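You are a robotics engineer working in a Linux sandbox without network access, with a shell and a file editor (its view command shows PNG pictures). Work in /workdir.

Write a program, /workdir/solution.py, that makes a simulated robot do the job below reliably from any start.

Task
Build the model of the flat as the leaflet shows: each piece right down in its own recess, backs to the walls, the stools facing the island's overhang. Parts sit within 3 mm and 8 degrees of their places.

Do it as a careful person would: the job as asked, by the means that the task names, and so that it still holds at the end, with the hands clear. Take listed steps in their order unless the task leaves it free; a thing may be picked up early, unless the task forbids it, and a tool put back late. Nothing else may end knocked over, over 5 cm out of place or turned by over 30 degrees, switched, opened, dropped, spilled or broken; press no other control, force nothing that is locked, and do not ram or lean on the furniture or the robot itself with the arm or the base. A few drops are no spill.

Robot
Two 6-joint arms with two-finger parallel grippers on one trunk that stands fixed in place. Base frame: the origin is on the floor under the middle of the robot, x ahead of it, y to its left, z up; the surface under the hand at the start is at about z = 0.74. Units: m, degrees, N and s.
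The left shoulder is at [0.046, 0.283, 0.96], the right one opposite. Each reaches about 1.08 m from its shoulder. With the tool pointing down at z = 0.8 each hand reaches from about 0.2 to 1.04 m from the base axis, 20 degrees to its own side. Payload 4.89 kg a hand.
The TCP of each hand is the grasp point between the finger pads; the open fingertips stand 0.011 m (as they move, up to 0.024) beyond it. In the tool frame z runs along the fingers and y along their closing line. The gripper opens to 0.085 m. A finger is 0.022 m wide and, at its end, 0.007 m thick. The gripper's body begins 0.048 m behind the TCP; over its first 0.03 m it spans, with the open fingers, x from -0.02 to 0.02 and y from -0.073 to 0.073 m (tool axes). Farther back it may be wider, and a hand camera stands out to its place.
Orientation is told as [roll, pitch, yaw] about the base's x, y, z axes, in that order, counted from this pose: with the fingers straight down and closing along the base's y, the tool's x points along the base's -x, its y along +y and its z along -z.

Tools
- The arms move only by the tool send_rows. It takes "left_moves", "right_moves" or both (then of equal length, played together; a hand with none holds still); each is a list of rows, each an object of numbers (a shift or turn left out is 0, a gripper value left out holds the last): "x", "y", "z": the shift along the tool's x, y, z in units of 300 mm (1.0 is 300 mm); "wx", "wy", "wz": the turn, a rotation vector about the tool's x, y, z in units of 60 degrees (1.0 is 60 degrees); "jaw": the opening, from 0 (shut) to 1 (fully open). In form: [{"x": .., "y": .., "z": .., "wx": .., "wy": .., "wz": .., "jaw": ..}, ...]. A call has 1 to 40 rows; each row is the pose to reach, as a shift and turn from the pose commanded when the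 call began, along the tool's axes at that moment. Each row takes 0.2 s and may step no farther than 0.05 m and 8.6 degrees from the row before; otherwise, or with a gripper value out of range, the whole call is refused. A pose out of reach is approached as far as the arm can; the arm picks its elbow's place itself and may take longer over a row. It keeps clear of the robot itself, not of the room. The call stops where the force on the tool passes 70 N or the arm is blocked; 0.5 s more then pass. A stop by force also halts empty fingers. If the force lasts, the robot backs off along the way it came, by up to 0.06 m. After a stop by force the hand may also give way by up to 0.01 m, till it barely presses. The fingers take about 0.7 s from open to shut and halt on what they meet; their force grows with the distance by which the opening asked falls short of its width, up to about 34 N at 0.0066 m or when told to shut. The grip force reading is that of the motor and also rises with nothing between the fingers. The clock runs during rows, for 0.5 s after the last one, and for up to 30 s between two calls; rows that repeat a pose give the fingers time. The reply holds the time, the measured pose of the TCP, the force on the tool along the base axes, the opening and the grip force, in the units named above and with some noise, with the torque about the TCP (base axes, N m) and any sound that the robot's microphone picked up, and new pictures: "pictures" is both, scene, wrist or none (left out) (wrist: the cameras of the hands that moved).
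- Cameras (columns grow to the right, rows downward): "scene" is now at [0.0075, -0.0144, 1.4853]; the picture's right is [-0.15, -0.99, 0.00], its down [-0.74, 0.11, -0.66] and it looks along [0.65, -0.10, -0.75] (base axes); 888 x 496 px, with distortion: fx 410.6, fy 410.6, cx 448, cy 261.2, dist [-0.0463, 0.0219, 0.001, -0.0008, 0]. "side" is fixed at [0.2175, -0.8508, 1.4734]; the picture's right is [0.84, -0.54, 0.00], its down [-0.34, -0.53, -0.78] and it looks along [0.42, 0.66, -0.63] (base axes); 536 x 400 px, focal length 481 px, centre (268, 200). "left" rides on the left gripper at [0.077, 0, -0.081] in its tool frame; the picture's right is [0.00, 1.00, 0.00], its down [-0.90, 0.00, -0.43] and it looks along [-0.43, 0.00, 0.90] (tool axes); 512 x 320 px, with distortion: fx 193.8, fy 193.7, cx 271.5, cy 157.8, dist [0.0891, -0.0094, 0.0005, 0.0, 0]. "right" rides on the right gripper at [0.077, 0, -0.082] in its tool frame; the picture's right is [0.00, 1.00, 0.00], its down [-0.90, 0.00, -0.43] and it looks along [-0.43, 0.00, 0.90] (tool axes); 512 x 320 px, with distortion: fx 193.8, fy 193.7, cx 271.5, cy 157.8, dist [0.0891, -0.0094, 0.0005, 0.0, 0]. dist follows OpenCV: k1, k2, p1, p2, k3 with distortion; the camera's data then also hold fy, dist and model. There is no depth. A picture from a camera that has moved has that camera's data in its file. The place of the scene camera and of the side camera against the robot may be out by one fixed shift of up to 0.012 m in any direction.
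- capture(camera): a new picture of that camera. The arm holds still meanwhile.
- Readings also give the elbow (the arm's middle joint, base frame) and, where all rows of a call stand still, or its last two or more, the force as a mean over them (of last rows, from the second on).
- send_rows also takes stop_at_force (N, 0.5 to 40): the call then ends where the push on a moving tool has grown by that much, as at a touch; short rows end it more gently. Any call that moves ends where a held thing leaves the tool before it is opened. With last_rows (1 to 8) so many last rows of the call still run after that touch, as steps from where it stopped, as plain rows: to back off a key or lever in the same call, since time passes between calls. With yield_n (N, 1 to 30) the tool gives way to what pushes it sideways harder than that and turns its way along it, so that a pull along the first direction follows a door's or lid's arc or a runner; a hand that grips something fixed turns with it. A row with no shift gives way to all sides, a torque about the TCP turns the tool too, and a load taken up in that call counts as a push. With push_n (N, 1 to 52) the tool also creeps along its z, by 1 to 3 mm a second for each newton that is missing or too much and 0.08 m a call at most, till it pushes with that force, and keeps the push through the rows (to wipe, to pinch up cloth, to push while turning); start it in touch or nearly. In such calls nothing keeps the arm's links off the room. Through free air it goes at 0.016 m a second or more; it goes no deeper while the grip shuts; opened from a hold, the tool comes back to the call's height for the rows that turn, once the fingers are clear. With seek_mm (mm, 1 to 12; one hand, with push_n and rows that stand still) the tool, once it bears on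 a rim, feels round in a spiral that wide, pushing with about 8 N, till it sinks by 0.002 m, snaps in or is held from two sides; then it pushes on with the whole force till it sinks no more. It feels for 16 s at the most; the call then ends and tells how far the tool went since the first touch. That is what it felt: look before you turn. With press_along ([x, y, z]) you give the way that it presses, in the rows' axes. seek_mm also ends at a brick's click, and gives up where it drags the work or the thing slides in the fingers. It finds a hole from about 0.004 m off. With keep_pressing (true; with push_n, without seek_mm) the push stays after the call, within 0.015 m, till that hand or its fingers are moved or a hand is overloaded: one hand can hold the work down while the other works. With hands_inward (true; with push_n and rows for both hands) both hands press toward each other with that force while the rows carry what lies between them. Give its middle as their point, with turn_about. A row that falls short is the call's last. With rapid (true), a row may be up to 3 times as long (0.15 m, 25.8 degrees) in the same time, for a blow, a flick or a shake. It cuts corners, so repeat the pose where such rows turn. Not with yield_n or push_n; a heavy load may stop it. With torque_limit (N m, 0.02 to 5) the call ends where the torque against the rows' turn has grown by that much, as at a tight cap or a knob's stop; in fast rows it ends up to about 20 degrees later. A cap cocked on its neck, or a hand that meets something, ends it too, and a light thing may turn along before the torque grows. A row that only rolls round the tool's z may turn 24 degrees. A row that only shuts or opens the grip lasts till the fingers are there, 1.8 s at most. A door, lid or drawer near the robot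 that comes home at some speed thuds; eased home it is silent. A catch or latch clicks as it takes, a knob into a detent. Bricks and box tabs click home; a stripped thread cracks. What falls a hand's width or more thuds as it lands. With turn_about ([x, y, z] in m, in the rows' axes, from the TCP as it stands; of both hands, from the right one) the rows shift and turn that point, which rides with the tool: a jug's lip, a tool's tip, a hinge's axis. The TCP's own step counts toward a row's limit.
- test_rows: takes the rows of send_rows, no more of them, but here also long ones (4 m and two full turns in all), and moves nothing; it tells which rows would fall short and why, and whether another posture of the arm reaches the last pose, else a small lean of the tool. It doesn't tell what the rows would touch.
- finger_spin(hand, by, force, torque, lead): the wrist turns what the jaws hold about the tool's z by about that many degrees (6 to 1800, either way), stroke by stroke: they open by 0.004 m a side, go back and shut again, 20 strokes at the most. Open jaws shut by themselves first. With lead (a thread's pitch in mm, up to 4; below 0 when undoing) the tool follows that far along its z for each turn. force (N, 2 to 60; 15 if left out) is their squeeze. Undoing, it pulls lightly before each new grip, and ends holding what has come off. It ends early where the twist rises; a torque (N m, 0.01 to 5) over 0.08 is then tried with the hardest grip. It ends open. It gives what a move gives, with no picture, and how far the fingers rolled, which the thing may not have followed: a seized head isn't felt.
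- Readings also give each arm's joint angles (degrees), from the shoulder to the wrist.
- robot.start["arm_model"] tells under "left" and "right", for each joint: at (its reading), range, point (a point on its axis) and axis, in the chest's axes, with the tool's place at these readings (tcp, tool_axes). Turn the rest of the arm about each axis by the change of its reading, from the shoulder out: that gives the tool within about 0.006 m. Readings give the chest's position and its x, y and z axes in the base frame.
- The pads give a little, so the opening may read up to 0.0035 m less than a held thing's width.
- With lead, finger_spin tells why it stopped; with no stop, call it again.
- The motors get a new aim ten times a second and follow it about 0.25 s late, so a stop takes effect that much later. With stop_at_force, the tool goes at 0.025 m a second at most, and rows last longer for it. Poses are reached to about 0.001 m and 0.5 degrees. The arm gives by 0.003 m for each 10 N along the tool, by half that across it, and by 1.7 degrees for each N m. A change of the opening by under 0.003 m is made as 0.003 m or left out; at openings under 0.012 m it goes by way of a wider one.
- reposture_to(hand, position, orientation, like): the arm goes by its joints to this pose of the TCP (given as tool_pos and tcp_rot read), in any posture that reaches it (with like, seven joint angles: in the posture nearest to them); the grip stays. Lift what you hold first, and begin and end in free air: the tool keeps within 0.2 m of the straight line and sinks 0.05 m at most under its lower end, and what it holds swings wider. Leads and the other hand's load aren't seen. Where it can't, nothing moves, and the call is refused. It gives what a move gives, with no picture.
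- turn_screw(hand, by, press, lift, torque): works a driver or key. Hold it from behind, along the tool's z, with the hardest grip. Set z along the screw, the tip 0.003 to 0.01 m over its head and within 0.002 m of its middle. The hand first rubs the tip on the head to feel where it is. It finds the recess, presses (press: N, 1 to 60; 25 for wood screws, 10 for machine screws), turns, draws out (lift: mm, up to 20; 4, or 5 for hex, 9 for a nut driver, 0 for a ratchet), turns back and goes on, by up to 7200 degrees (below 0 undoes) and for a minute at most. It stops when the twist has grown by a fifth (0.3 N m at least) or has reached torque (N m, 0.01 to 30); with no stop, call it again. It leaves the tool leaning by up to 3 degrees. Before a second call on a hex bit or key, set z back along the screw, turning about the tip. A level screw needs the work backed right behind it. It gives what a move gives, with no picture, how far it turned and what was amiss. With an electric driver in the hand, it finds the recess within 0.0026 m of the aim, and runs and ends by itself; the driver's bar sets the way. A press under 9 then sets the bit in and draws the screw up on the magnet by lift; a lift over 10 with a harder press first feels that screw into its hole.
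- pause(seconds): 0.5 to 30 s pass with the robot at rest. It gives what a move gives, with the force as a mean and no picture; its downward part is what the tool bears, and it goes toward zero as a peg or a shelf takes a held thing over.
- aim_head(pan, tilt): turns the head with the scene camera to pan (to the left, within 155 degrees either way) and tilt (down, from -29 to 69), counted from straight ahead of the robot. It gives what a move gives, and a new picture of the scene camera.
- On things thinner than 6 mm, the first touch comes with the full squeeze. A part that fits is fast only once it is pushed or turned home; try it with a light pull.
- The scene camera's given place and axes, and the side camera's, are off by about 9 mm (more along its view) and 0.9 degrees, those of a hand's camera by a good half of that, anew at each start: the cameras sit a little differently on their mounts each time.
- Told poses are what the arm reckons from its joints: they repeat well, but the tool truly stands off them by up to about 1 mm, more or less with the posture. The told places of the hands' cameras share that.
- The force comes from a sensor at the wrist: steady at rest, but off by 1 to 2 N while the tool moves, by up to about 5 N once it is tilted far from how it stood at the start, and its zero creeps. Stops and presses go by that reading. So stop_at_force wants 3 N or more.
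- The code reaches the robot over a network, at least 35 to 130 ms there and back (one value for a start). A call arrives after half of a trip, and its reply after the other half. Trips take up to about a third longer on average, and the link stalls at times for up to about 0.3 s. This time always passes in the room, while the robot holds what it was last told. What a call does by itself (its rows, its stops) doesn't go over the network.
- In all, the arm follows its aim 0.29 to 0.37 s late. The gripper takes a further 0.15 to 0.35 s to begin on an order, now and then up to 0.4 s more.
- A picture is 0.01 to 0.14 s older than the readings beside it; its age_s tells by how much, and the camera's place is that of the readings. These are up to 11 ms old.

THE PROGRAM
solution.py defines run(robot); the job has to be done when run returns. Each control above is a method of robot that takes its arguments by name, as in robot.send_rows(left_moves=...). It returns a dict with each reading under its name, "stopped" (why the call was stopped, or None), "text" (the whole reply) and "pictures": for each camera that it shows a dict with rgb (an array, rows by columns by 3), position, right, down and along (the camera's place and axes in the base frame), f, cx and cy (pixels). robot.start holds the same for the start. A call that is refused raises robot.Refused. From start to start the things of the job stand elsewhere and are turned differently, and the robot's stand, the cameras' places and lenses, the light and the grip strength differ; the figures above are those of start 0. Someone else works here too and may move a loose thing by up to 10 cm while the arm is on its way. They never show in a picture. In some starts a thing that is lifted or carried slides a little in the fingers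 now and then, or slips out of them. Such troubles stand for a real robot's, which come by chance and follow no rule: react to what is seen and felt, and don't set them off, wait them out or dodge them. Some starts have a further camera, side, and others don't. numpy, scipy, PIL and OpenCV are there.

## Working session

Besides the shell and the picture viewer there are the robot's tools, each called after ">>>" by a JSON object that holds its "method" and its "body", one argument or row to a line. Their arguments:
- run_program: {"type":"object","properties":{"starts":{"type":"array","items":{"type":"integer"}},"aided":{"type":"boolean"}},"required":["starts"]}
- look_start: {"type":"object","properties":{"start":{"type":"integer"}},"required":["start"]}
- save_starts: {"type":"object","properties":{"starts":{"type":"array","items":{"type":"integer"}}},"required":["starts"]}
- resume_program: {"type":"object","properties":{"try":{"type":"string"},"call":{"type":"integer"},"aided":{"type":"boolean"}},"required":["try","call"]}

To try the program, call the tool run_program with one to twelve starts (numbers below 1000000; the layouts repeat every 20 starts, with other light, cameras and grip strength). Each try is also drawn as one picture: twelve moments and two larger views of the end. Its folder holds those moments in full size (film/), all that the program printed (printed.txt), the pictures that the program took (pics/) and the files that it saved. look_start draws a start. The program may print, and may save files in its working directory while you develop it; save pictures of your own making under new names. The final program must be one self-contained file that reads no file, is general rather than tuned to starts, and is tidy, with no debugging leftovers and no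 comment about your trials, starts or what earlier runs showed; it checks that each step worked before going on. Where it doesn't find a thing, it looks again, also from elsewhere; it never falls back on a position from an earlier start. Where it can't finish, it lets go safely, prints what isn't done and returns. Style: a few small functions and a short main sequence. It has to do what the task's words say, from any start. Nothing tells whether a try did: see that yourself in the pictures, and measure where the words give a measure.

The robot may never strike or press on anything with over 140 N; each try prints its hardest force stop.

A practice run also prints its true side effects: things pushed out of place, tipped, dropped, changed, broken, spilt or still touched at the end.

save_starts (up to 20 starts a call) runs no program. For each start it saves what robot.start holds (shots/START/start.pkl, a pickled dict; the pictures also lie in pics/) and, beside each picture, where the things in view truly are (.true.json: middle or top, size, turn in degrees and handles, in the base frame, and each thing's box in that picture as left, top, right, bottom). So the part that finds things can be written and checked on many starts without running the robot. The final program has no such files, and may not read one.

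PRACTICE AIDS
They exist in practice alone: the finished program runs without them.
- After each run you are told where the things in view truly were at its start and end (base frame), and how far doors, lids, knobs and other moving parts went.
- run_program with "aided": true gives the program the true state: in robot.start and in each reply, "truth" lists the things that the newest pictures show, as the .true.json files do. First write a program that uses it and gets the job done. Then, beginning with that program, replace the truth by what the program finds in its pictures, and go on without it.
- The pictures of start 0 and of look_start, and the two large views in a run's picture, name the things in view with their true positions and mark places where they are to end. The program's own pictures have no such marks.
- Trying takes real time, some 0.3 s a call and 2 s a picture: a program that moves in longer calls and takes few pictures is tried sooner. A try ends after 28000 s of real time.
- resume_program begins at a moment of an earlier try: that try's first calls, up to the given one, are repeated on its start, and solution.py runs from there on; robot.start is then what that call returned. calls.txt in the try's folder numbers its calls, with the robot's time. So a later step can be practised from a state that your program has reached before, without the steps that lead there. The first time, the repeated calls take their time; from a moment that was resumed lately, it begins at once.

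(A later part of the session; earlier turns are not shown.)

```bash
cd /workdir; ls; wc -l src/*; cat build.sh; cat src/a_geometry.py src/b_kit.py
```

```text
build.sh
dev
pics
runs
shots
solution.py
src
src_v14
start0
view
  165 src/a_geometry.py
  106 src/b_kit.py
  166 src/c_a_vision.py
  227 src/c_z_search.py
  179 src/d_arm.py
  441 src/e_job.py
   19 src/f_main.py
   39 src/y_spy.py
    1 src/z_dev.py
 1343 total
#!/bin/bash
cd /workdir/src; cat a_*.py b_*.py c_*.py d_*.py e_*.py f_*.py y_spy.py ${1:-z_dev.py} > ../solution.py
"""Builds the model flat. Lengths are in mm, angles in degrees, poses are 4x4 matrices in the robot's base frame."""
from contextlib import suppress
from dataclasses import dataclass
from functools import cached_property
from itertools import product

import cv2
import numpy as np
from numpy.linalg import inv, norm
from scipy.spatial import ConvexHull
from scipy.spatial.transform import Rotation

RANDOM = np.random.default_rng(0)


class Trouble(Exception):
    """A step did not work out."""


class Lost(Trouble):
    """A piece is nowhere to be seen."""


# ---------------------------------------------------------------- geometry

def frame(x=0.0, y=0.0, z=0.0, roll=0.0, pitch=0.0, yaw=0.0):
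    """A pose from its coordinates; arrays of coordinates give a stack of poses."""
    values = np.stack(np.broadcast_arrays(x, y, z, roll, pitch, yaw), -1).astype(float)
    pose = np.tile(np.eye(4), values.shape[:-1] + (1, 1))
    pose[..., :3, :3] = Rotation.from_euler("xyz", values[..., 3:].reshape(-1, 3), degrees=True).as_matrix().reshape(pose[..., :3, :3].shape)
    pose[..., :3, 3] = values[..., :3]
    return pose


def coords(pose):
    return np.r_[pose[:3, 3], Rotation.from_matrix(pose[:3, :3]).as_euler("xyz", degrees=True)]


def carry(pose, points):
    moved = np.atleast_2d(points) @ np.swapaxes(pose[..., :3, :3], -1, -2) + pose[..., None, :3, 3]
    return moved if np.ndim(points) > 1 else moved[..., 0, :]


def unit(v):
    return v / np.maximum(norm(v, axis=-1, keepdims=True), 1e-9)


def tilt(pose):
    return np.degrees(np.arccos(np.clip(pose[..., 2, 2], -1, 1)))


def at_height(pose, z):
    return frame(z=z - pose[..., 2, 3]) @ pose


def span(low, high, step):
    return np.arange(low, high + step / 2, step)


def wrap(angle):
    return (angle + 180) % 360 - 180


def grid(*axes):
    return np.stack(np.meshgrid(*axes, indexing="ij"), -1).reshape(-1, len(axes))


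def spaced(length, step):
    n = max(1, round(length / step))
    return (np.arange(n) + 0.5) / n


def box(colour, x0, x1, y0, y1, z0, z1, radius=0.0):
    return colour, np.array([[x0, y0], [x1, y0], [x1, y1], [x0, y1]], float), z0, z1, radius


def disc(colour, radius, z0, z1):
    a = np.arange(24) * np.pi / 12
    return colour, radius * np.c_[np.cos(a), np.sin(a)], z0, z1, 0.0


DIRECTIONS = frame(0, 0, 0, 0, np.degrees(np.arccos(1 - 2 * spaced(200, 1))), 137.5 * np.arange(200))[:, :3, 2]


class Shape:
    """A body made of upright convex prisms, with sample points along its edges."""

    def __init__(self, parts, step=2.0):
        self.parts = parts
        planes, self.first, edges = [], [], []
        up = np.array([0.0, 0, 1])
        for colour, outline, z0, z1, radius in parts:
            ring = np.c_[outline, np.zeros(len(outline))]
            out = np.cross(unit(np.roll(ring, -1, 0) - ring), up)
            self.first.append(len(planes))
            planes += [np.r_[n, n @ p] for n, p in zip(out, ring)] + [np.r_[up, z1], np.r_[-up, -z0]]
            for a, b, n, before in zip(ring, np.roll(ring, -1, 0), out, np.roll(out, 1, 0)):
                lines = [(a + z1 * up, b + z1 * up, n, up), (a + z0 * up, b + z0 * up, n, -up), (a + z0 * up, a + z1 * up, n, before)]
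                trim = radius + 0.75 if len(ring) == 4 else 0
                for p, q, n1, n2 in lines[:0 if colour == "glass" else 1 if z1 - z0 < 0.5 else 3 if len(ring) == 4 else 2]:
                    length, along = norm(q - p) - 2 * trim, unit(q - p)
                    if length > 0.5:
                        t = trim + length * spaced(length, step if length > 10 else step / 2)[:, None]
                        edges.append(np.c_[p + t * along - radius * (n1 + n2), np.tile(np.r_[along, n1, n2, radius, length / len(t)], (len(t), 1))])
        self.planes, self.edges = np.array(planes), np.vstack(edges)
        self.shrink = np.repeat([0.15 + 0.3 * p[4] for p in parts], np.diff(self.first + [len(planes)]))
        self.bounds = np.array([[np.r_[p[1].min(0), p[2]], np.r_[p[1].max(0), p[3]]] for p in parts])
        self.low, self.high = self.bounds[:, 0].min(0), self.bounds[:, 1].max(0)
        self.middle, self.corners = (self.low + self.high) / 2, grid(*zip(self.low, self.high))

    @cached_property
    def skin(self):
        """Samples of the surface: their homogeneous points as columns, their colours, and the area that each shows toward each of DIRECTIONS."""
        size, faces = self.high - self.low, []
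        step = np.sqrt(size @ np.roll(size, 1) / 300)
        for (colour, outline, *_), (low, high) in zip(self.parts, self.bounds):
            for axis, side in product(range(3), (0, 1)):
                shares = grid(*([side] if i == axis else spaced(high[i] - low[i], step) for i in range(3)))
                normal, area = np.eye(3)[axis] * (2 * side - 1), np.prod(np.delete(high - low, axis)) / len(shares)
                if len(outline) > 4:
                    shares[:, :2] = 0.5 + (shares[:, :2] - 0.5) * np.sqrt(1 - 2 * (shares[:, 1::-1] - 0.5) ** 2)
                if area > step ** 2 / 40:
                    faces += [(at + 0.03 * normal, list(COLOURS).index(colour), area * normal) for at in low + shares * (high - low)]
        at, colour, area = map(np.array, zip(*faces))
        shown = np.array([np.maximum(area @ way, 0) * ~self.hides(at, at + 1000 * way, 0.15) for way in DIRECTIONS])
        keep = shown.any(0)
        return np.float32(np.insert(at[keep], 3, 1, 1).T), np.int32(colour[keep]), np.float32(shown[:, keep])

    def entries(self, starts, ends, grow=0.0):
        """For each line from start to end and each part, the share of the line after which it enters the part; 2 where it misses."""
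        normals, offsets = self.planes[:, :3].T.astype(np.float32), (self.planes[:, 3] - self.shrink + grow).astype(np.float32)
        a, b = (np.float32(points).reshape(-1, 3) @ normals - offsets for points in (starts, ends))
        t = a / np.where(a == b, 1e-9, a - b)
        enter = np.maximum.reduceat(np.where(a > 0, np.where(b > 0, 2, t), 0), self.first, axis=1)
        leave = np.minimum.reduceat(np.where((a <= 0) & (b > 0), t, 1), self.first, axis=1)
        return np.where(enter < leave, enter, 2)

    def gap(self, points):
        """About how far each point lies outside the bounding box; negative inside."""
        return np.maximum(self.low - points, points - self.high).max(-1)

    def hides(self, points, eye, grow=0.0):
        return (self.entries(points, eye, grow) < 2).any(1)

    def outline(self, eye):
        """The edge samples that show from the eye: their points, the stretch of edge that each stands for, and whether it is a mere crease."""
        at, along, n1, n2, radius, length = np.split(self.edges, [3, 6, 9, 12, 13], axis=1)
        look = unit(eye - at)
        facing = ((n1 * look).sum(1) > 0).astype(int) + ((n2 * look).sum(1) > 0)
        side = unit(np.cross(along, look))
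        at = at + radius * side * np.sign((side * (n1 + n2)).sum(1, keepdims=True))
        seen = np.where(radius[:, 0] > 0, facing == 1, facing > 0) & ~self.hides(at, eye)
        return at[seen], (along * length)[seen], facing[seen] == 2


def cloud(bounds, step):
    """Points that fill the given boxes."""
    return np.vstack([grid(*(np.linspace(a, b, 2 + int((b - a) / step)) for a, b in zip(low, high))) for low, high in bounds])


def clearance(points, bodies):
    """The least gap between the points and (shape, pose) bodies."""
    return min((shape.gap(carry(inv(pose), points)).min() for shape, pose in bodies), default=99.0)


# ---------------------------------------------------------------- the kit and its leaflet

# Colours against the table's, in logarithms: red over green, blue over green and brightness; then how far the first two vary and shade lowers the third.
COLOURS = {"green": (0, 0, 0.1, 0.045, 0.04, 0.9), "pale": (0.21, 0.05, 0.5, 0.035, 0.045, 0.55), "white": (0.19, 0.09, 0.65, 0.04, 0.05, 0.6),
           "blue": (0, 0.28, 0.4, 0.08, 0.06, 0.6), "slate": (-0.17, 0.39, -0.2, 0.13, 0.07, 0.55), "navy": (-0.2, 0.8, -0.6, 0.2, 0.16, 0.8),
           "wood": (0.35, -0.22, 0.2, 0.055, 0.13, 0.7), "taupe": (0.25, -0.02, 0.15, 0.04, 0.055, 0.55), "grey": (0.17, 0.14, 0, 0.035, 0.04, 0.3),
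           "black": (0.18, 0.12, -1, 0.1, 0.1, 0.8), "cream": (0.27, -0.11, 0.4, 0.045, 0.08, 0.7), "tan": (0.35, -0.18, 0, 0.07, 0.14, 0.7),
           "floor": (0.38, -0.15, -0.5, 0.12, 0.22, 0.8), "glass": (-0.02, 0.14, 0.35, 0.07, 0.07, 0.6)}


def plinth(length, width):
    return box("wood", -length / 2, length / 2, -width / 2, width / 2, 0, 8)


def legs(half, top):
    return [box("wood", x - 1, x + 1, y - 1, y + 1, 8, top, 0.99) for x in (-half, half) for y in (-half, half)]


def wall(colour, length, *panes):
    glass = [box("glass", -half, half, -4.1, 4.1, low, high) for half, low, high in panes]
    return [box(colour, -length / 2, length / 2, -4, 4, 0, 80), box("grey", 1 - length / 2, length / 2 - 1, -3, 3, 79.8, 80.1), *glass]


# A piece's origin is under its middle, x runs along it and its front faces -y.
SHAPES = {kind: Shape(parts) for kind, parts in {
    "fridge unit": [plinth(146, 24), box("blue", -73, 0, -12, 12, 8, 64), box("blue", 0, 73, -12, 12, 52, 64), box("white", 0, 73, 9.5, 12, 8, 52),
                    box("blue", 33.6, 37, -12, 10, 8, 52), box("blue", 70, 73, -12, 10, 8, 52)],
    "hob unit": [plinth(126, 24), box("blue", -63, 63, -12, 12, 8, 40.3), box("white", -63, 63, -12, 12, 40.3, 43),
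                 box("black", -52, -28, -9, 9, 42.9, 43.3), box("black", -51, -29, -12.3, -11, 16, 38)],
    "island": [plinth(74, 36), box("blue", -36, 36, -18, 8, 8, 40.3), box("white", -37, 37, -18, 18, 40.3, 43),
               box("grey", -21.7, -3.9, -15.3, -2.2, 42.9, 43.3), box("wood", -13, -11, 0, 2, 43, 57, 0.99)],
    "stool": [plinth(18, 18), box("taupe", -8.8, 8.8, -8.8, 8.8, 28, 35, 2), box("taupe", -8.8, 8.8, 5, 9, 34, 44, 1.5), *legs(6, 28)],
    "sofa": [plinth(98, 32), box("navy", -49, 49, -16, 16, 8, 21, 1.5), box("navy", -49, 49, 7, 16, 21, 36, 3), box("navy", -49, -41, -16, 7, 21, 35, 3),
             box("navy", 41, 49, -16, 7, 21, 35, 3), box("navy", -40, 40, -14.5, 7, 21, 25.5, 2)],
    "tv unit": [plinth(70, 16), box("white", -35, 35, -8, 8, 8, 27), box("wood", -28, -22, 0, 6, 27, 43, 2.9)],
    "small table": [plinth(22, 22), disc("white", 11, 26, 29), *legs(6, 26)],
    "large table": [plinth(30, 30), disc("white", 15, 22, 25), *legs(8.7, 22)],
    "panelled wall": wall("white", 198), "marble wall": wall("white", 96, (16, 49, 67)), "blue wall": wall("slate", 70),
    "window wall": wall("white", 158, (20, 49, 72)), "balcony wall": wall("white", 158, (62, 20, 71)),
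    "brown wall": wall("tan", 160), "cream wall": wall("cream", 178),
}.items()}
for kind, shape in SHAPES.items():
    if kind.endswith("wall"):
        shape.edges = shape.edges[shape.edges[:, 2] != 80]  # the rim round the cap is too thin to measure by
SIZE = {kind: shape.bounds[0, 1, :2] * 2 for kind, shape in SHAPES.items()}

# The leaflet's steps in order: each piece with the middle of its recess on the base and its turn there.
STEPS = [("fridge unit", 126, -66, 180), ("hob unit", 187, 15, -90), ("island", 98, 41, 90), ("stool", 62, 62, 90), ("stool", 62, 18, 90),
         ("sofa", -96, -62, 180), ("tv unit", -60, 70, 0), ("small table", -122, -16, 0), ("large table", -72, -14, 0),
         ("panelled wall", -111, 86, 0), ("marble wall", 162, 86, 0), ("blue wall", 75, 86, 0), ("window wall", 206, 0, -90),
         ("balcony wall", -206, 0, 90), ("brown wall", 130, -86, 180), ("cream wall", -121, -86, 180)]

# Ways to take a piece from above: the turn of the hand against the piece and the height of the fingertips over its foot.
GRIPS = {"fridge unit": [(0, 40)], "hob unit": [(0, 20)], "island": [(0, 20), (90, 24)], "stool": [(90, 20)], "sofa": [(0, 12)],
         "tv unit": [(0, 12), (90, 12)], "small table": [(0, 13)], "large table": [(0, 12)], "brown wall": [(0, 65.5)]}
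TABLE_Z, BASE_Z, RACKED_Z, RECESS_DEPTH = 740.0, 762.0, 752.0, 8.0


def is_wall(kind):
    return kind.endswith("wall")


def like_turns(kind):
    """The turns about the upright after which a piece is the same again."""
    return (0, 180) if is_wall(kind) else (0, 90, 180, 270) if kind.endswith("table") else (0,)


def recess(kind, x, y, yaw):
    a, b = (SIZE[kind][::-1] if yaw % 180 else SIZE[kind]) / 2 + 0.4
    return box("floor", x - a, x + a, y - b, y + b, -0.4, 0)


BASE = Shape([box("pale", -220, 220, -102, 102, -0.45, -0.05)] + [recess(*step) for step in STEPS], 4.0)
BOARD = Shape(BASE.parts + [box("floor", -220, 220, -102, 102, -22, -8), box("pale", -220, 220, -102, 102, -8, -0.2)], 50.0)
RACKS = {Shape([box("wood", -105, 105, -100, 100, 0, 22)], 6.0): {"blue wall": -75, "cream wall": -25, "balcony wall": 25, "panelled wall": 75},
         Shape([box("wood", -95, 95, -75, 75, 0, 22)], 6.0): {"marble wall": -50, "window wall": 0, "brown wall": 50}}
LEAFLET = Shape([box("pale", -215, 215, 0, 312, -6, 0)], 10.0)


def loaded(rack, slots):
    """A rack together with the walls that stand in it, given as {kind: y}."""
    lift = RACKED_Z - TABLE_Z
    return Shape(rack.parts + [(colour, outline + [0, y], z0 + lift, z1 + lift, 0) for kind, y in slots.items() for colour, outline, z0, z1, _ in SHAPES[kind].parts], 6.0)


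def tip_depth(width):
    """How far the fingertips stand beyond the grasp point."""
    return np.sqrt(57.15 ** 2 - (width / 2 - 5.3) ** 2) - 32.4


def hand_parts(width):
    """The fingers and palm in the hand's frame: z points to the wrist, y along the closing line, the camera is at -x."""
    gap, tip = width / 2, -tip_depth(width)
    parts = [box("black", -20, 20, -45, 45, 57, 80)]
    for y0, y1, x, z0, z1 in ((gap, gap + 7, 11, 0, 38), (gap + 6, gap + 13, 7, 2, 36), (gap + 2, gap + 20, 19, 37, 62), (gap / 2 + 6, gap / 2 + 52, 19, 60, 95)):
        parts += [box("black", -x, x, y0, y1, tip + z0, tip + z1), box("black", -x, x, -y1, -y0, tip + z0, tip + z1)]
    return parts


def hand_cloud(width):
    """Points that fill the hand with its camera and wrist."""
    fingers = [(np.r_[p[1].min(0), p[2]], np.r_[p[1].max(0), p[3]]) for p in hand_parts(width)]
    camera_and_wrist = [((-112, -45, 64), (-40, 45, 130)), ((-45, -45, 64), (55, 45, 180)), ((-60, -60, 180), (60, 60, 300))]
    return np.vstack([cloud(fingers, 11), cloud(camera_and_wrist, 24)])
```

```bash
cd /workdir; cat src/c_a_vision.py src/c_z_search.py
```

```text
# ---------------------------------------------------------------- measuring in pictures

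PADS = frame(z=-12)


class View:
    """A picture with its camera. The mount corrects the camera's told place; covers are bodies that ride with it."""

    def __init__(self, picture, mount=np.eye(4)):
        self.rgb = picture["rgb"].astype(np.float32)
        self.told = np.eye(4)
        self.told[:3, :3] = Rotation.from_matrix(np.array([picture[k] for k in ("right", "down", "along")]).T).as_matrix()
        self.told[:3, 3] = 1000 * np.array(picture["position"])
        self.pose, self.hand, self.covers = self.told @ mount, None, []
        self.focal = np.array([picture["f"], picture.get("fy", picture["f"])])
        self.centre = np.array([picture["cx"], picture["cy"]])
        self.dist = np.array(picture.get("dist", np.zeros(5)), float)
        shade = cv2.GaussianBlur(np.log(self.rgb + 25), (0, 0), 0.6)
        self.slopes = [cv2.Sobel(shade, -1, *order, scale=1 / 8) for order in ((1, 0), (0, 1))]

    def pixels(self, points):
        """Projects points given in the camera's frame."""
        k1, k2, p1, p2, k3 = self.dist
        depth = np.maximum(points[..., 2], 1e-3)
        x, y = points[..., 0] / depth, points[..., 1] / depth
        r = np.minimum(x * x + y * y, 4.0)
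        g = 1 + r * (k1 + r * (k2 + r * k3))
        bent = np.stack([x * g + 2 * p1 * x * y + p2 * (r + 2 * x * x), y * g + p1 * (r + 2 * y * y) + 2 * p2 * x * y], -1)
        return bent * self.focal + self.centre

    def shows(self, points, others=()):
        """Tells which points lie in the picture and behind none of the other bodies."""
        uv = self.pixels(carry(inv(self.pose), points))
        seen = ((uv >= 3) & (uv <= np.array(self.rgb.shape[1::-1]) - 4)).all(1)
        for shape, pose in [*self.covers, *others]:
            if seen.any():
                seen[seen] = ~shape.hides(carry(inv(pose), points[seen]), (inv(pose) @ self.pose)[:3, 3], 1.0)
        return seen

    def edges(self, shape, pose, others=()):
        """The shape's edge samples that show: their points, pixels, stretches in pixels, and which are creases."""
        local = inv(self.pose) @ pose
        at, along, crease = shape.outline(inv(local)[:3, 3])
        seen = self.shows(carry(pose, at), others)
        uv = self.pixels(carry(local, at[seen]))
        return at[seen], uv, self.pixels(carry(local, (at + along)[seen])) - uv, crease[seen]


def sample(image, uv, method=cv2.INTER_LINEAR):
    uv = uv.astype(np.float32)
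    return cv2.remap(image, uv[..., 0], uv[..., 1], method, borderMode=cv2.BORDER_REPLICATE)


def match_edges(view, shape, pose, reach, others=()):
    """Finds for each edge sample the picture's edge within reach: points, pixels found, normals and weights."""
    at, uv, run, crease = view.edges(shape, pose, others)
    if not len(at):
        return at, uv, run, np.zeros(0), np.zeros(0)
    tangent = unit(run)
    normal = tangent[:, ::-1] * [-1, 1]
    steps = np.arange(-reach - 1, reach + 1.01, 0.25)
    profile = sum(sample(view.rgb, (uv + shift * tangent)[:, None] + steps[:, None] * normal[:, None], cv2.INTER_CUBIC) for shift in (-0.8, 0, 0.8)) / 3
    slope = norm(profile[:, 6:] - profile[:, :-6], axis=2)
    before, here, after, steps = slope[:, :-2], slope[:, 1:-1], slope[:, 2:], steps[4:-4]
    merit = np.where((here >= before) & (here > after), here * np.exp(-0.5 * (steps / reach) ** 2), 0)
    pick = np.arange(len(at)), merit.argmax(1)
    a, b, c = before[pick], here[pick], after[pick]
    offset = steps[pick[1]] + 0.125 * (a - c) / np.minimum(a - 2 * b + c, -1e-6)
    length = np.minimum(norm(run, axis=1) / 2, 1) * np.where(crease, 0.4, 1)
    return at, uv + np.clip(offset, -reach, reach)[:, None] * normal, normal, length * (merit[pick] > 0) * np.clip((b - 8) / 30, 0, 1), length


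def settle(views, matches, placings, x, spread, tolerance):
    """Robust Gauss-Newton steps on x, where placings(x) gives the body's pose in each camera. Returns x and the share of edges that agree."""
    def misses(x):
        return np.concatenate([((view.pixels(carry(local, m[0])) - m[1]) * m[2]).sum(1) for view, m, local in zip(views, matches, placings(x))])
    weight, length = (np.concatenate([m[i] for m in matches]) for i in (3, 4))
    for _ in range(3):
        miss = misses(x)
        slope = np.array([(misses(x + d) - miss) / 0.01 for d in 0.01 * np.eye(len(x))]).T
        w = weight / (1 + (miss / tolerance) ** 2)
        x = x - np.linalg.solve(slope.T @ (w[:, None] * slope) + np.diag(1 / np.square(spread)), slope.T @ (w * miss) + x / np.square(spread))
    return x, length[(np.abs(misses(x)) < 0.7) & (weight > 0)].sum() / (length.sum() + 3)


def fit(views, shape, pose, spread, reaches=(3, 2, 1.25, 1.25), others=()):
    """Draws a pose onto the pictures' edges. Spread tells how loose each of its six coordinates is."""
    x = np.zeros(6)
    for reach in reaches:
        matches = [match_edges(view, shape, pose @ frame(*x), reach, others) for view in views]
        x, agree = settle(views, matches, lambda x: [inv(view.pose) @ pose @ frame(*x) for view in views], x, spread, reach / 3)
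    return pose @ frame(*x), agree


def edge_strength(view, uv, tangent):
    """How clearly the picture has an edge along the tangent at these pixels, from 0 to 1."""
    du, dv = (sample(slope, uv) for slope in view.slopes)
    edge = np.maximum(norm(dv * tangent[:, :1] - du * tangent[:, 1:], axis=2) - norm(du * tangent[:, :1] + dv * tangent[:, 1:], axis=2), 0)
    return edge / (edge + 0.04)


def slid(view, points, moves):
    """The pixels of points given in the hand's frame, after each of the moves (x, z, swing) between the finger pads."""
    angle, (x, y, z) = np.radians(moves[:, 2:]), (points - PADS[:3, 3]).T
    moved = np.broadcast_arrays(x * np.cos(angle) + z * np.sin(angle) + moves[:, :1], y, z * np.cos(angle) - x * np.sin(angle) + moves[:, 1:2])
    return view.pixels(carry(inv(view.pose) @ view.hand @ PADS, np.stack(moved, -1)))


def best_slide(score, held, shifts, drops, swings):
    """The pose in the hand that scores best; small moves are preferred."""
    def best(moves):
        merit = score(moves) - np.abs(moves) @ [0.02, 0.005, 0.005]
        return merit.max(), *moves[merit.argmax()]
    merit, x, z, swing = max(best(grid(shifts, drops, [swing])) for swing in swings)
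    return PADS @ frame(x, 0, z, 0, swing) @ inv(PADS) @ held, merit


class Tracing:
    """A held piece's edges just as the picture taken at the grasp shows them, in the frame of the finger pads."""

    def __init__(self, view, shape, held):
        local = inv(view.pose) @ view.hand @ held
        at, found, normal, weight, length = match_edges(view, shape, view.hand @ held, 1.5)
        clear = weight > 0.3 * length
        at, found, normal, weight = carry(local, at[clear]), found[clear], normal[clear], weight[clear]
        scale = at[:, 2:] / view.focal[0] * [1, 1, 0]
        at += np.insert(found - view.pixels(at), 2, 0, 1) * scale
        self.tangent, self.weight, back = normal[:, ::-1] * [1, -1], weight, inv(view.hand @ PADS) @ view.pose
        self.at, self.along = carry(back, at), (2 * weight[:, None] * np.insert(self.tangent, 2, 0, 1) * scale) @ back[:3, :3].T

    def outline(self, eye):
        return self.at, self.along, np.zeros(len(self.at), bool)


def fit_held(grasp, view, shape, held, others):
    """Measures furniture that may have slid and swung between the fingers since the picture taken at the grasp."""
    tracing, pads = Tracing(grasp, shape, held), view.hand @ PADS
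    weight = tracing.weight * view.shows(carry(pads, tracing.at), others)

    def score(moves):
        return edge_strength(view, slid(view, carry(PADS, tracing.at), moves), tracing.tangent) @ weight / (weight.sum() + 1)

    unmoved = fit([view], tracing, pads, [0.01, 0.3, 0.01, 0.01, 0.01, 0.3], (1.25,), others)[1]
    guess = best_slide(score, PADS, span(-2, 2, 1), span(-16, 3, 0.5), span(-14, 14, 1))[0]
    pose, agree = fit([view], tracing, view.hand @ guess, [0.2, 0.3, 1, 0.05, 1, 0.3], (1.5, 1.25), others)
    note("   unmoved", round(unmoved, 2), round(agree, 2), coords(inv(pads) @ pose))
    return (inv(view.hand) @ pose @ inv(PADS) @ held, agree) if agree > unmoved + 0.1 else (held, unmoved)


def fit_held_wall(view, shape, held, lifted=True):
    """Measures a wall, which the camera sees edge-on, by the end of its grey cap and, once lifted, by its foot against the dark slot."""
    end = shape.low[0] * np.sign(held[0, 0])
    points = carry(held, np.array([[x, y, z] for x, z in ((end - np.sign(end), 80), (end, 0)) for y in (-1.5, 0, 1.5)] + [[end, 0, z] for z in range(8, 66, 6)]))

    def score(moves):
        uv = slid(view, points, moves)
        rise = sample(view.rgb, uv[:, :6] - [0, 0.75], cv2.INTER_CUBIC) - sample(view.rgb, uv[:, :6] + [0, 0.75], cv2.INTER_CUBIC)
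        cap, foot = (np.sqrt(np.maximum(step.mean(1).max(1), 0) / 60) for step in (rise[:, :3], -rise[:, 3:]))
        uneven = np.ptp(sample(view.rgb, uv[:, 6:]), axis=1).max(1)
        return (cap + foot) / 2 - np.maximum(uneven - 20, 0) / 120 if lifted else cap

    ranges = ([0], span(-16, 4, 0.25), span(-12, 12, 0.125)) if lifted else (span(-6, 6, 0.1), [0], [0])
    held, merit = best_slide(score, held, *ranges)
    return inv(view.hand) @ fit([view], shape, view.hand @ held, [0.01, 0.5, 0.01, 0.2, 0.003, 0.3], (1.25, 1.25))[0], merit


# ---------------------------------------------------------------- finding things by their colours

FAR = 2000.0


def likeness(rgb):
    """How much each pixel looks like each of COLOURS, from 0 to 1."""
    red, green, blue = np.moveaxis(np.log(cv2.GaussianBlur(rgb, (0, 0), 0.6) + 8), 2, 0)
    tone = np.dstack([red - green, blue - green, (red + green + blue) / 3])
    table = (tone[..., 0] < -0.04) & (tone[..., 1] < 0.02) & (tone[..., 0] + tone[..., 1] < -0.18)
    if table.sum() < 200:
        raise Trouble("the table does not show")
    palette = np.float32(list(COLOURS.values()))
    a, b, shade = (tone[..., i, None] - np.median(tone[table, i]) - palette[:, i] for i in range(3))
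    misfit = np.square(a / palette[:, 3]) + np.square(b / palette[:, 4]) + np.square(np.maximum(shade / 0.2, -shade / palette[:, 5]))
    return 1 / (1 + np.square(misfit / 6))


class Backdrop:
    """A picture without distortion, and how far the table and the known bodies explain its colours."""

    def __init__(self, view, bodies=()):
        size = view.rgb.shape[:2]
        self.pose, self.lens = view.pose, np.r_[np.c_[np.diag(view.focal), view.centre + 0.5], [[0, 0, 1]]]
        self.rays = np.dstack([(np.indices(size)[::-1].transpose(1, 2, 0) - view.centre) / view.focal, np.ones(size)])
        uv = view.pixels(self.rays)
        self.likeness = likeness(sample(view.rgb, uv))
        self.explained = self.likeness[..., 0].copy()
        table = cv2.erode(np.uint8(cv2.blur(self.explained, (3, 3)) > 0.6), np.ones((5, 5)))
        if not table.any():
            raise Trouble("the table does not show")
        self.rim = cv2.convexHull(cv2.findNonZero(table))[:, 0]
        cv2.fillConvexPoly(table, self.rim, 1)
        self.inside = np.pad(((uv > 0) & (uv < np.array(size[::-1]) - 1)).all(2)[1:-1, 1:-1], 1)
        self.depth = np.float32(FAR * self.inside * cv2.dilate(table, np.ones((5, 5))))
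        for shape, pose in [*view.covers, *bodies]:
            self.add(shape, pose)

    def draw(self, shape, pose, margin=0.15):
        """The pixels at which a body would show, its depth there, and how much they look like it."""
        back = inv(pose) @ self.pose
        corners = carry(inv(back), grid(*zip(shape.low - margin, shape.high + margin))) @ self.lens.T
        uv = corners[:, :2] / np.maximum(corners[:, 2:], 1)
        (left, top), (right, bottom) = np.clip([uv.min(0), uv.max(0) + 2], 0, self.depth.shape[::-1]).astype(int)
        v, u = grid(range(top, bottom), range(left, right)).astype(int).T
        entries = FAR * shape.entries(back[:3, 3], carry(back, FAR * self.rays[v, u]), margin)
        colour = np.array([list(COLOURS).index(part[0]) for part in shape.parts])[entries.argmin(1)]
        front = self.inside[v, u] & (entries.min(1) < np.where(self.depth[v, u] > 0, self.depth[v, u], FAR))
        return (v[front], u[front]), entries.min(1)[front], self.likeness[v, u, colour][front]

    def add(self, shape, pose):
        """Draws a body in. The leaflet's drawings could pass for anything, so it is blanked out together with a margin."""
        pixels, depth, like = self.draw(shape, pose, 14 if shape is LEAFLET else 0.15)
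        self.depth[pixels], self.explained[pixels] = 1 if shape is LEAFLET else depth, like

    def floor_points(self, rays, height):
        rays, eye = rays @ self.pose[:3, :3].T, self.pose[:3, 3]
        rays = rays[rays[:, 2] < -0.3]
        return eye + rays * (height - eye[2]) / rays[:, 2:]

    def gain(self, shape, poses, stride):
        """For each pose, how many more pixels the shape explains there, and how many it covers."""
        at, colour, shown = (values[..., ::stride] for values in shape.skin)
        local, (rows, columns) = inv(self.pose) @ poses, self.depth.shape
        x, y, z = np.float32(self.lens @ local[:, :3]).transpose(1, 0, 2) @ at
        z = np.maximum(z, 20)
        pixel = np.clip(y / z, 0, rows - 1).astype(np.int32) * columns + np.clip(x / z, 0, columns - 1).astype(np.int32)
        area = shown[((inv(local)[:, :3, 3] - shape.middle) @ DIRECTIONS.T).argmax(1)] * (z - 2 < self.depth.take(pixel)) / z ** 2
        gain = area * (self.likeness.take(pixel * len(COLOURS) + colour) - self.explained.take(pixel))
        return np.array([gain.sum(1), area.sum(1)]) * stride * self.lens[0, 0] ** 2

    def spots(self, shape, height, step):
        """Grid cells at this height that lie behind unexplained pixels of the shape's colours."""
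        like = self.likeness[..., np.unique(shape.skin[1])].max(2) - self.explained
        rays = self.rays[cv2.erode(np.uint8((like > 0.4) & (self.depth > 160)), np.ones((2, 2))) > 0]
        return np.unique(np.rint(self.floor_points(rays, height)[:, :2] / step), axis=0)


def gains(backdrops, shape, poses, stride=1):
    return np.hstack([sum(backdrop.gain(shape, part, stride) for backdrop in backdrops) for part in np.array_split(poses, 1 + len(poses) // (100 * stride))])


def nudged(shape, poses, moves):
    """The poses after shifts and turns about the shape's middle, along the base frame's axes."""
    middle = frame(*carry(poses, shape.middle).T)
    return middle @ frame(*moves.T) @ inv(middle) @ poses


def climb(backdrops, shape, poses, spread, keep=16, rounds=8):
    """Improves the most promising poses by ever smaller random steps. Returns the best, its gain and the gain's share of its area."""
    if len(poses) > 200:
        poses = poses[np.argsort(-gains(backdrops, shape, poses, 7)[0])[:200]]
    merit = gains(backdrops, shape, poses)[0]
    for scale, count in zip(np.geomspace(1, 0.12, rounds), np.geomspace(keep, 2, rounds)):
        trials = np.repeat(poses[np.argsort(-merit)[:round(count)]], 24, 0)
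        trials = nudged(shape, trials, RANDOM.normal(size=(len(trials), 6)) * spread * scale * (np.arange(len(trials))[:, None] % 24 > 0))
        gain, area = gains(backdrops, shape, trials)
        best = gain.reshape(-1, 24).argmax(1) + np.arange(0, len(trials), 24)
        poses, merit = trials[best], gain[best]
    return trials[gain.argmax()], gain.max(), gain.max() / (area[gain.argmax()] + 10)


def scatter(backdrops, shape, stance, count):
    """Poses as in the stance, turned every way, at the places where the pictures show something of the shape's colours."""
    step, middle = 3 + norm(shape.high[:2] - shape.low[:2]) / 18, carry(stance, shape.middle)
    cells, votes = np.unique(np.vstack([backdrop.spots(shape, middle[2], step) for backdrop in backdrops]), axis=0, return_counts=True)
    x, y = np.repeat(step * cells[np.argsort(-votes * RANDOM.uniform(size=len(votes)))[:count]] if len(cells) else np.zeros((1, 2)), 10, 0).T
    return frame(x, y, 0, 0, 0, 36 * (np.arange(len(x)) + RANDOM.uniform(size=len(x)))) @ frame(*-middle[:2]) @ stance, step


def seek(backdrops, shape, stance=frame(z=TABLE_Z)):
    """Searches the pictures for a shape that stands as in the stance."""
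    poses, step = scatter(backdrops, shape, stance, 700)
    pose = climb(backdrops, shape, poses, [step, step, 0, 0, 0, 10])[0]
    return climb(backdrops, shape, nudged(shape, pose, grid([0], [0], [0], [0], [0], [0, 90, 180, 270])), [step / 2, step / 2, 0, 0, 0, 5], 4)


def fit_mount(views, base):
    """Finds the error of a hand camera's mount together with the base's pose."""
    def placings(x):
        return [inv(view.told @ frame(*x[:6])) @ base @ frame(*x[6:]) for view in views]

    matches, x = [], np.zeros(12)
    for view in views:
        pose = climb([Backdrop(view)], BOARD, base @ frame(*grid(span(-40, 40, 8), span(-40, 40, 8), [-8, 0, 8], [0], [0], [-3, 0, 3]).T), [4, 4, 4, 0.5, 0.5, 1], rounds=12)[0]
        matches.append(match_edges(view, BASE, fit([view], BASE, pose, [3, 3, 3, 1, 1, 1])[0], 1.25))
    for tolerance in (30, 5, 1, 0.6, 0.4, 0.4):
        x, agree = settle(views, matches, placings, x, [8, 8, 8, 1, 1, 1, 20, 20, 1, 0.01, 0.01, 3], tolerance)
        if tolerance <= 1:
            for view in views:
                view.pose = view.told @ frame(*x[:6])
            matches = [match_edges(view, BASE, base @ frame(*x[6:]), 1.5) for view in views]
    return frame(*x[:6]), base @ frame(*x[6:]), agree


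def identify(backdrops, sought):
    """Finds things that stand on the table, given as {name: shape}, the clearest first. Returns {name: pose} for those that show."""
    guesses, found = {name: seek(backdrops, shape) for name, shape in sought.items()}, {}
    while guesses:
        name = max(guesses, key=lambda name: guesses[name][1] * guesses[name][2])
        shape, (pose, gain, share) = sought[name], guesses.pop(name)
        note("   found", getattr(name, "kind", "rack"), coords(pose)[[0, 1, 5]].round(), round(gain), round(share, 2))
        if gain < 40 or share < 0.35:
            continue
        found[name] = pose
        for backdrop in backdrops:
            backdrop.add(shape, pose)
        for other, (pose, gain, _) in guesses.items():
            if gains(backdrops, sought[other], pose[None])[0, 0] < 0.9 * gain:
                guesses[other] = seek(backdrops, sought[other])
    return found


def resting(shape, attitude, height=TABLE_Z):
    """The attitude, raised or lowered so that the shape's lowest corner is at this height."""
    return frame(z=height - carry(attitude, shape.corners)[:, 2].min()) @ attitude


def levelled(shape, pose):
    """The nearest pose in which the shape lies flat on the table, the base or the floor of a recess or slot."""
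    axis = pose[:3, np.abs(pose[2, :3]).argmax()]
    turn = Rotation.from_rotvec(unit(np.cross(axis, [0, 0, axis[2]])) * np.arccos(min(1, abs(axis[2]))))
    pose = nudged(shape, pose, np.r_[0, 0, 0, turn.as_euler("xyz", degrees=True)])
    options = [resting(shape, pose, height) for height in (TABLE_Z, RACKED_Z, BASE_Z - RECESS_DEPTH, BASE_Z)]
    return min(options, key=lambda option: abs(option[2, 3] - pose[2, 3]))


@dataclass
class Sighting:
    pose: np.ndarray
    gain: float
    match: float
    agree: float
    area: float

    def likely(self):
        return self.match > 0.45 and self.agree > 0.3

    def clear(self):
        return self.match > 0.68 and self.agree > 0.6


class Inspection:
    """Close pictures of one piece among the other bodies."""

    def __init__(self, views, shape, others):
        self.views, self.shape, self.others = views, shape, others
        self.backdrops = [Backdrop(view, others) for view in views]

    def judge(self, pose, spread, reaches=(2, 1.25, 1.25)):
        """Fits the pose to the edges, and tells how well colours and edges bear it out."""
        pose, agree = fit(self.views, self.shape, pose, spread, reaches, self.others)
        drawn = [(backdrop, *backdrop.draw(self.shape, pose)) for backdrop in self.backdrops]
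        like, before = np.hstack([np.array([like, backdrop.explained[pixels]])[:, backdrop.depth[pixels] > 0] for backdrop, pixels, _, like in drawn])
        return Sighting(pose, (like - before).sum(), like.sum() / (len(like) + 20), agree, len(like))

    def flat(self, pose):
        up = np.abs(pose[2, :3])
        pose = climb(self.backdrops, self.shape, pose[None], [4, 4, 0, 0, 0, 6], 2)[0]
        return self.judge(pose, np.r_[0.1 + 2 * (1 - up), 0.02 + 3 * up])

    def free(self, pose):
        return self.judge(climb(self.backdrops, self.shape, pose[None], [3, 3, 3, 6, 6, 6], 3, 12)[0], [2, 2, 2, 3, 3, 3])

    def best(self, sightings, bonus=0.0):
        """The sighting that the pictures bear out best; the first has the bonus."""
        area = max(s.area for s in sightings) + 20
        merits = [s.gain / area + 0.4 * s.agree + bonus * (s is sightings[0]) for s in sightings]
        note("      best", *(f"{m:.2f}({s.match:.2f},{s.agree:.2f})" for m, s in zip(merits, sightings)))
        return sightings[int(np.argmax(merits))]

    def near(self, pose):
        """The best sighting close to the expected pose, or to that pose turned round."""
        turns = grid([0], [0], [0], [0], [0], range(0, 360, 90 if self.shape.high[0] < 20 else 180))
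        flat = self.best([self.flat(turned) for turned in nudged(self.shape, levelled(self.shape, pose), turns)], 0.02)
        return self.best([flat, self.free(flat.pose), self.free(pose)], 0.08)

    def anywhere(self):
        """Searches the whole pictures for the piece in any attitude."""
        found = []
        for roll, pitch in [(roll, 0) for roll in range(0, 360, 45)] + [(0, 90), (0, -90)]:
            poses = np.vstack([scatter(self.backdrops, self.shape, resting(self.shape, frame(roll=roll, pitch=pitch), z), 250)[0] for z in (TABLE_Z, BASE_Z)])
            pose = climb(self.backdrops, self.shape, poses, [6, 6, 4, 8, 8, 10], 8)[0]
            found += [self.best([self.flat(levelled(self.shape, pose)), self.free(pose)], 0.08)]
        return self.best(found)
```

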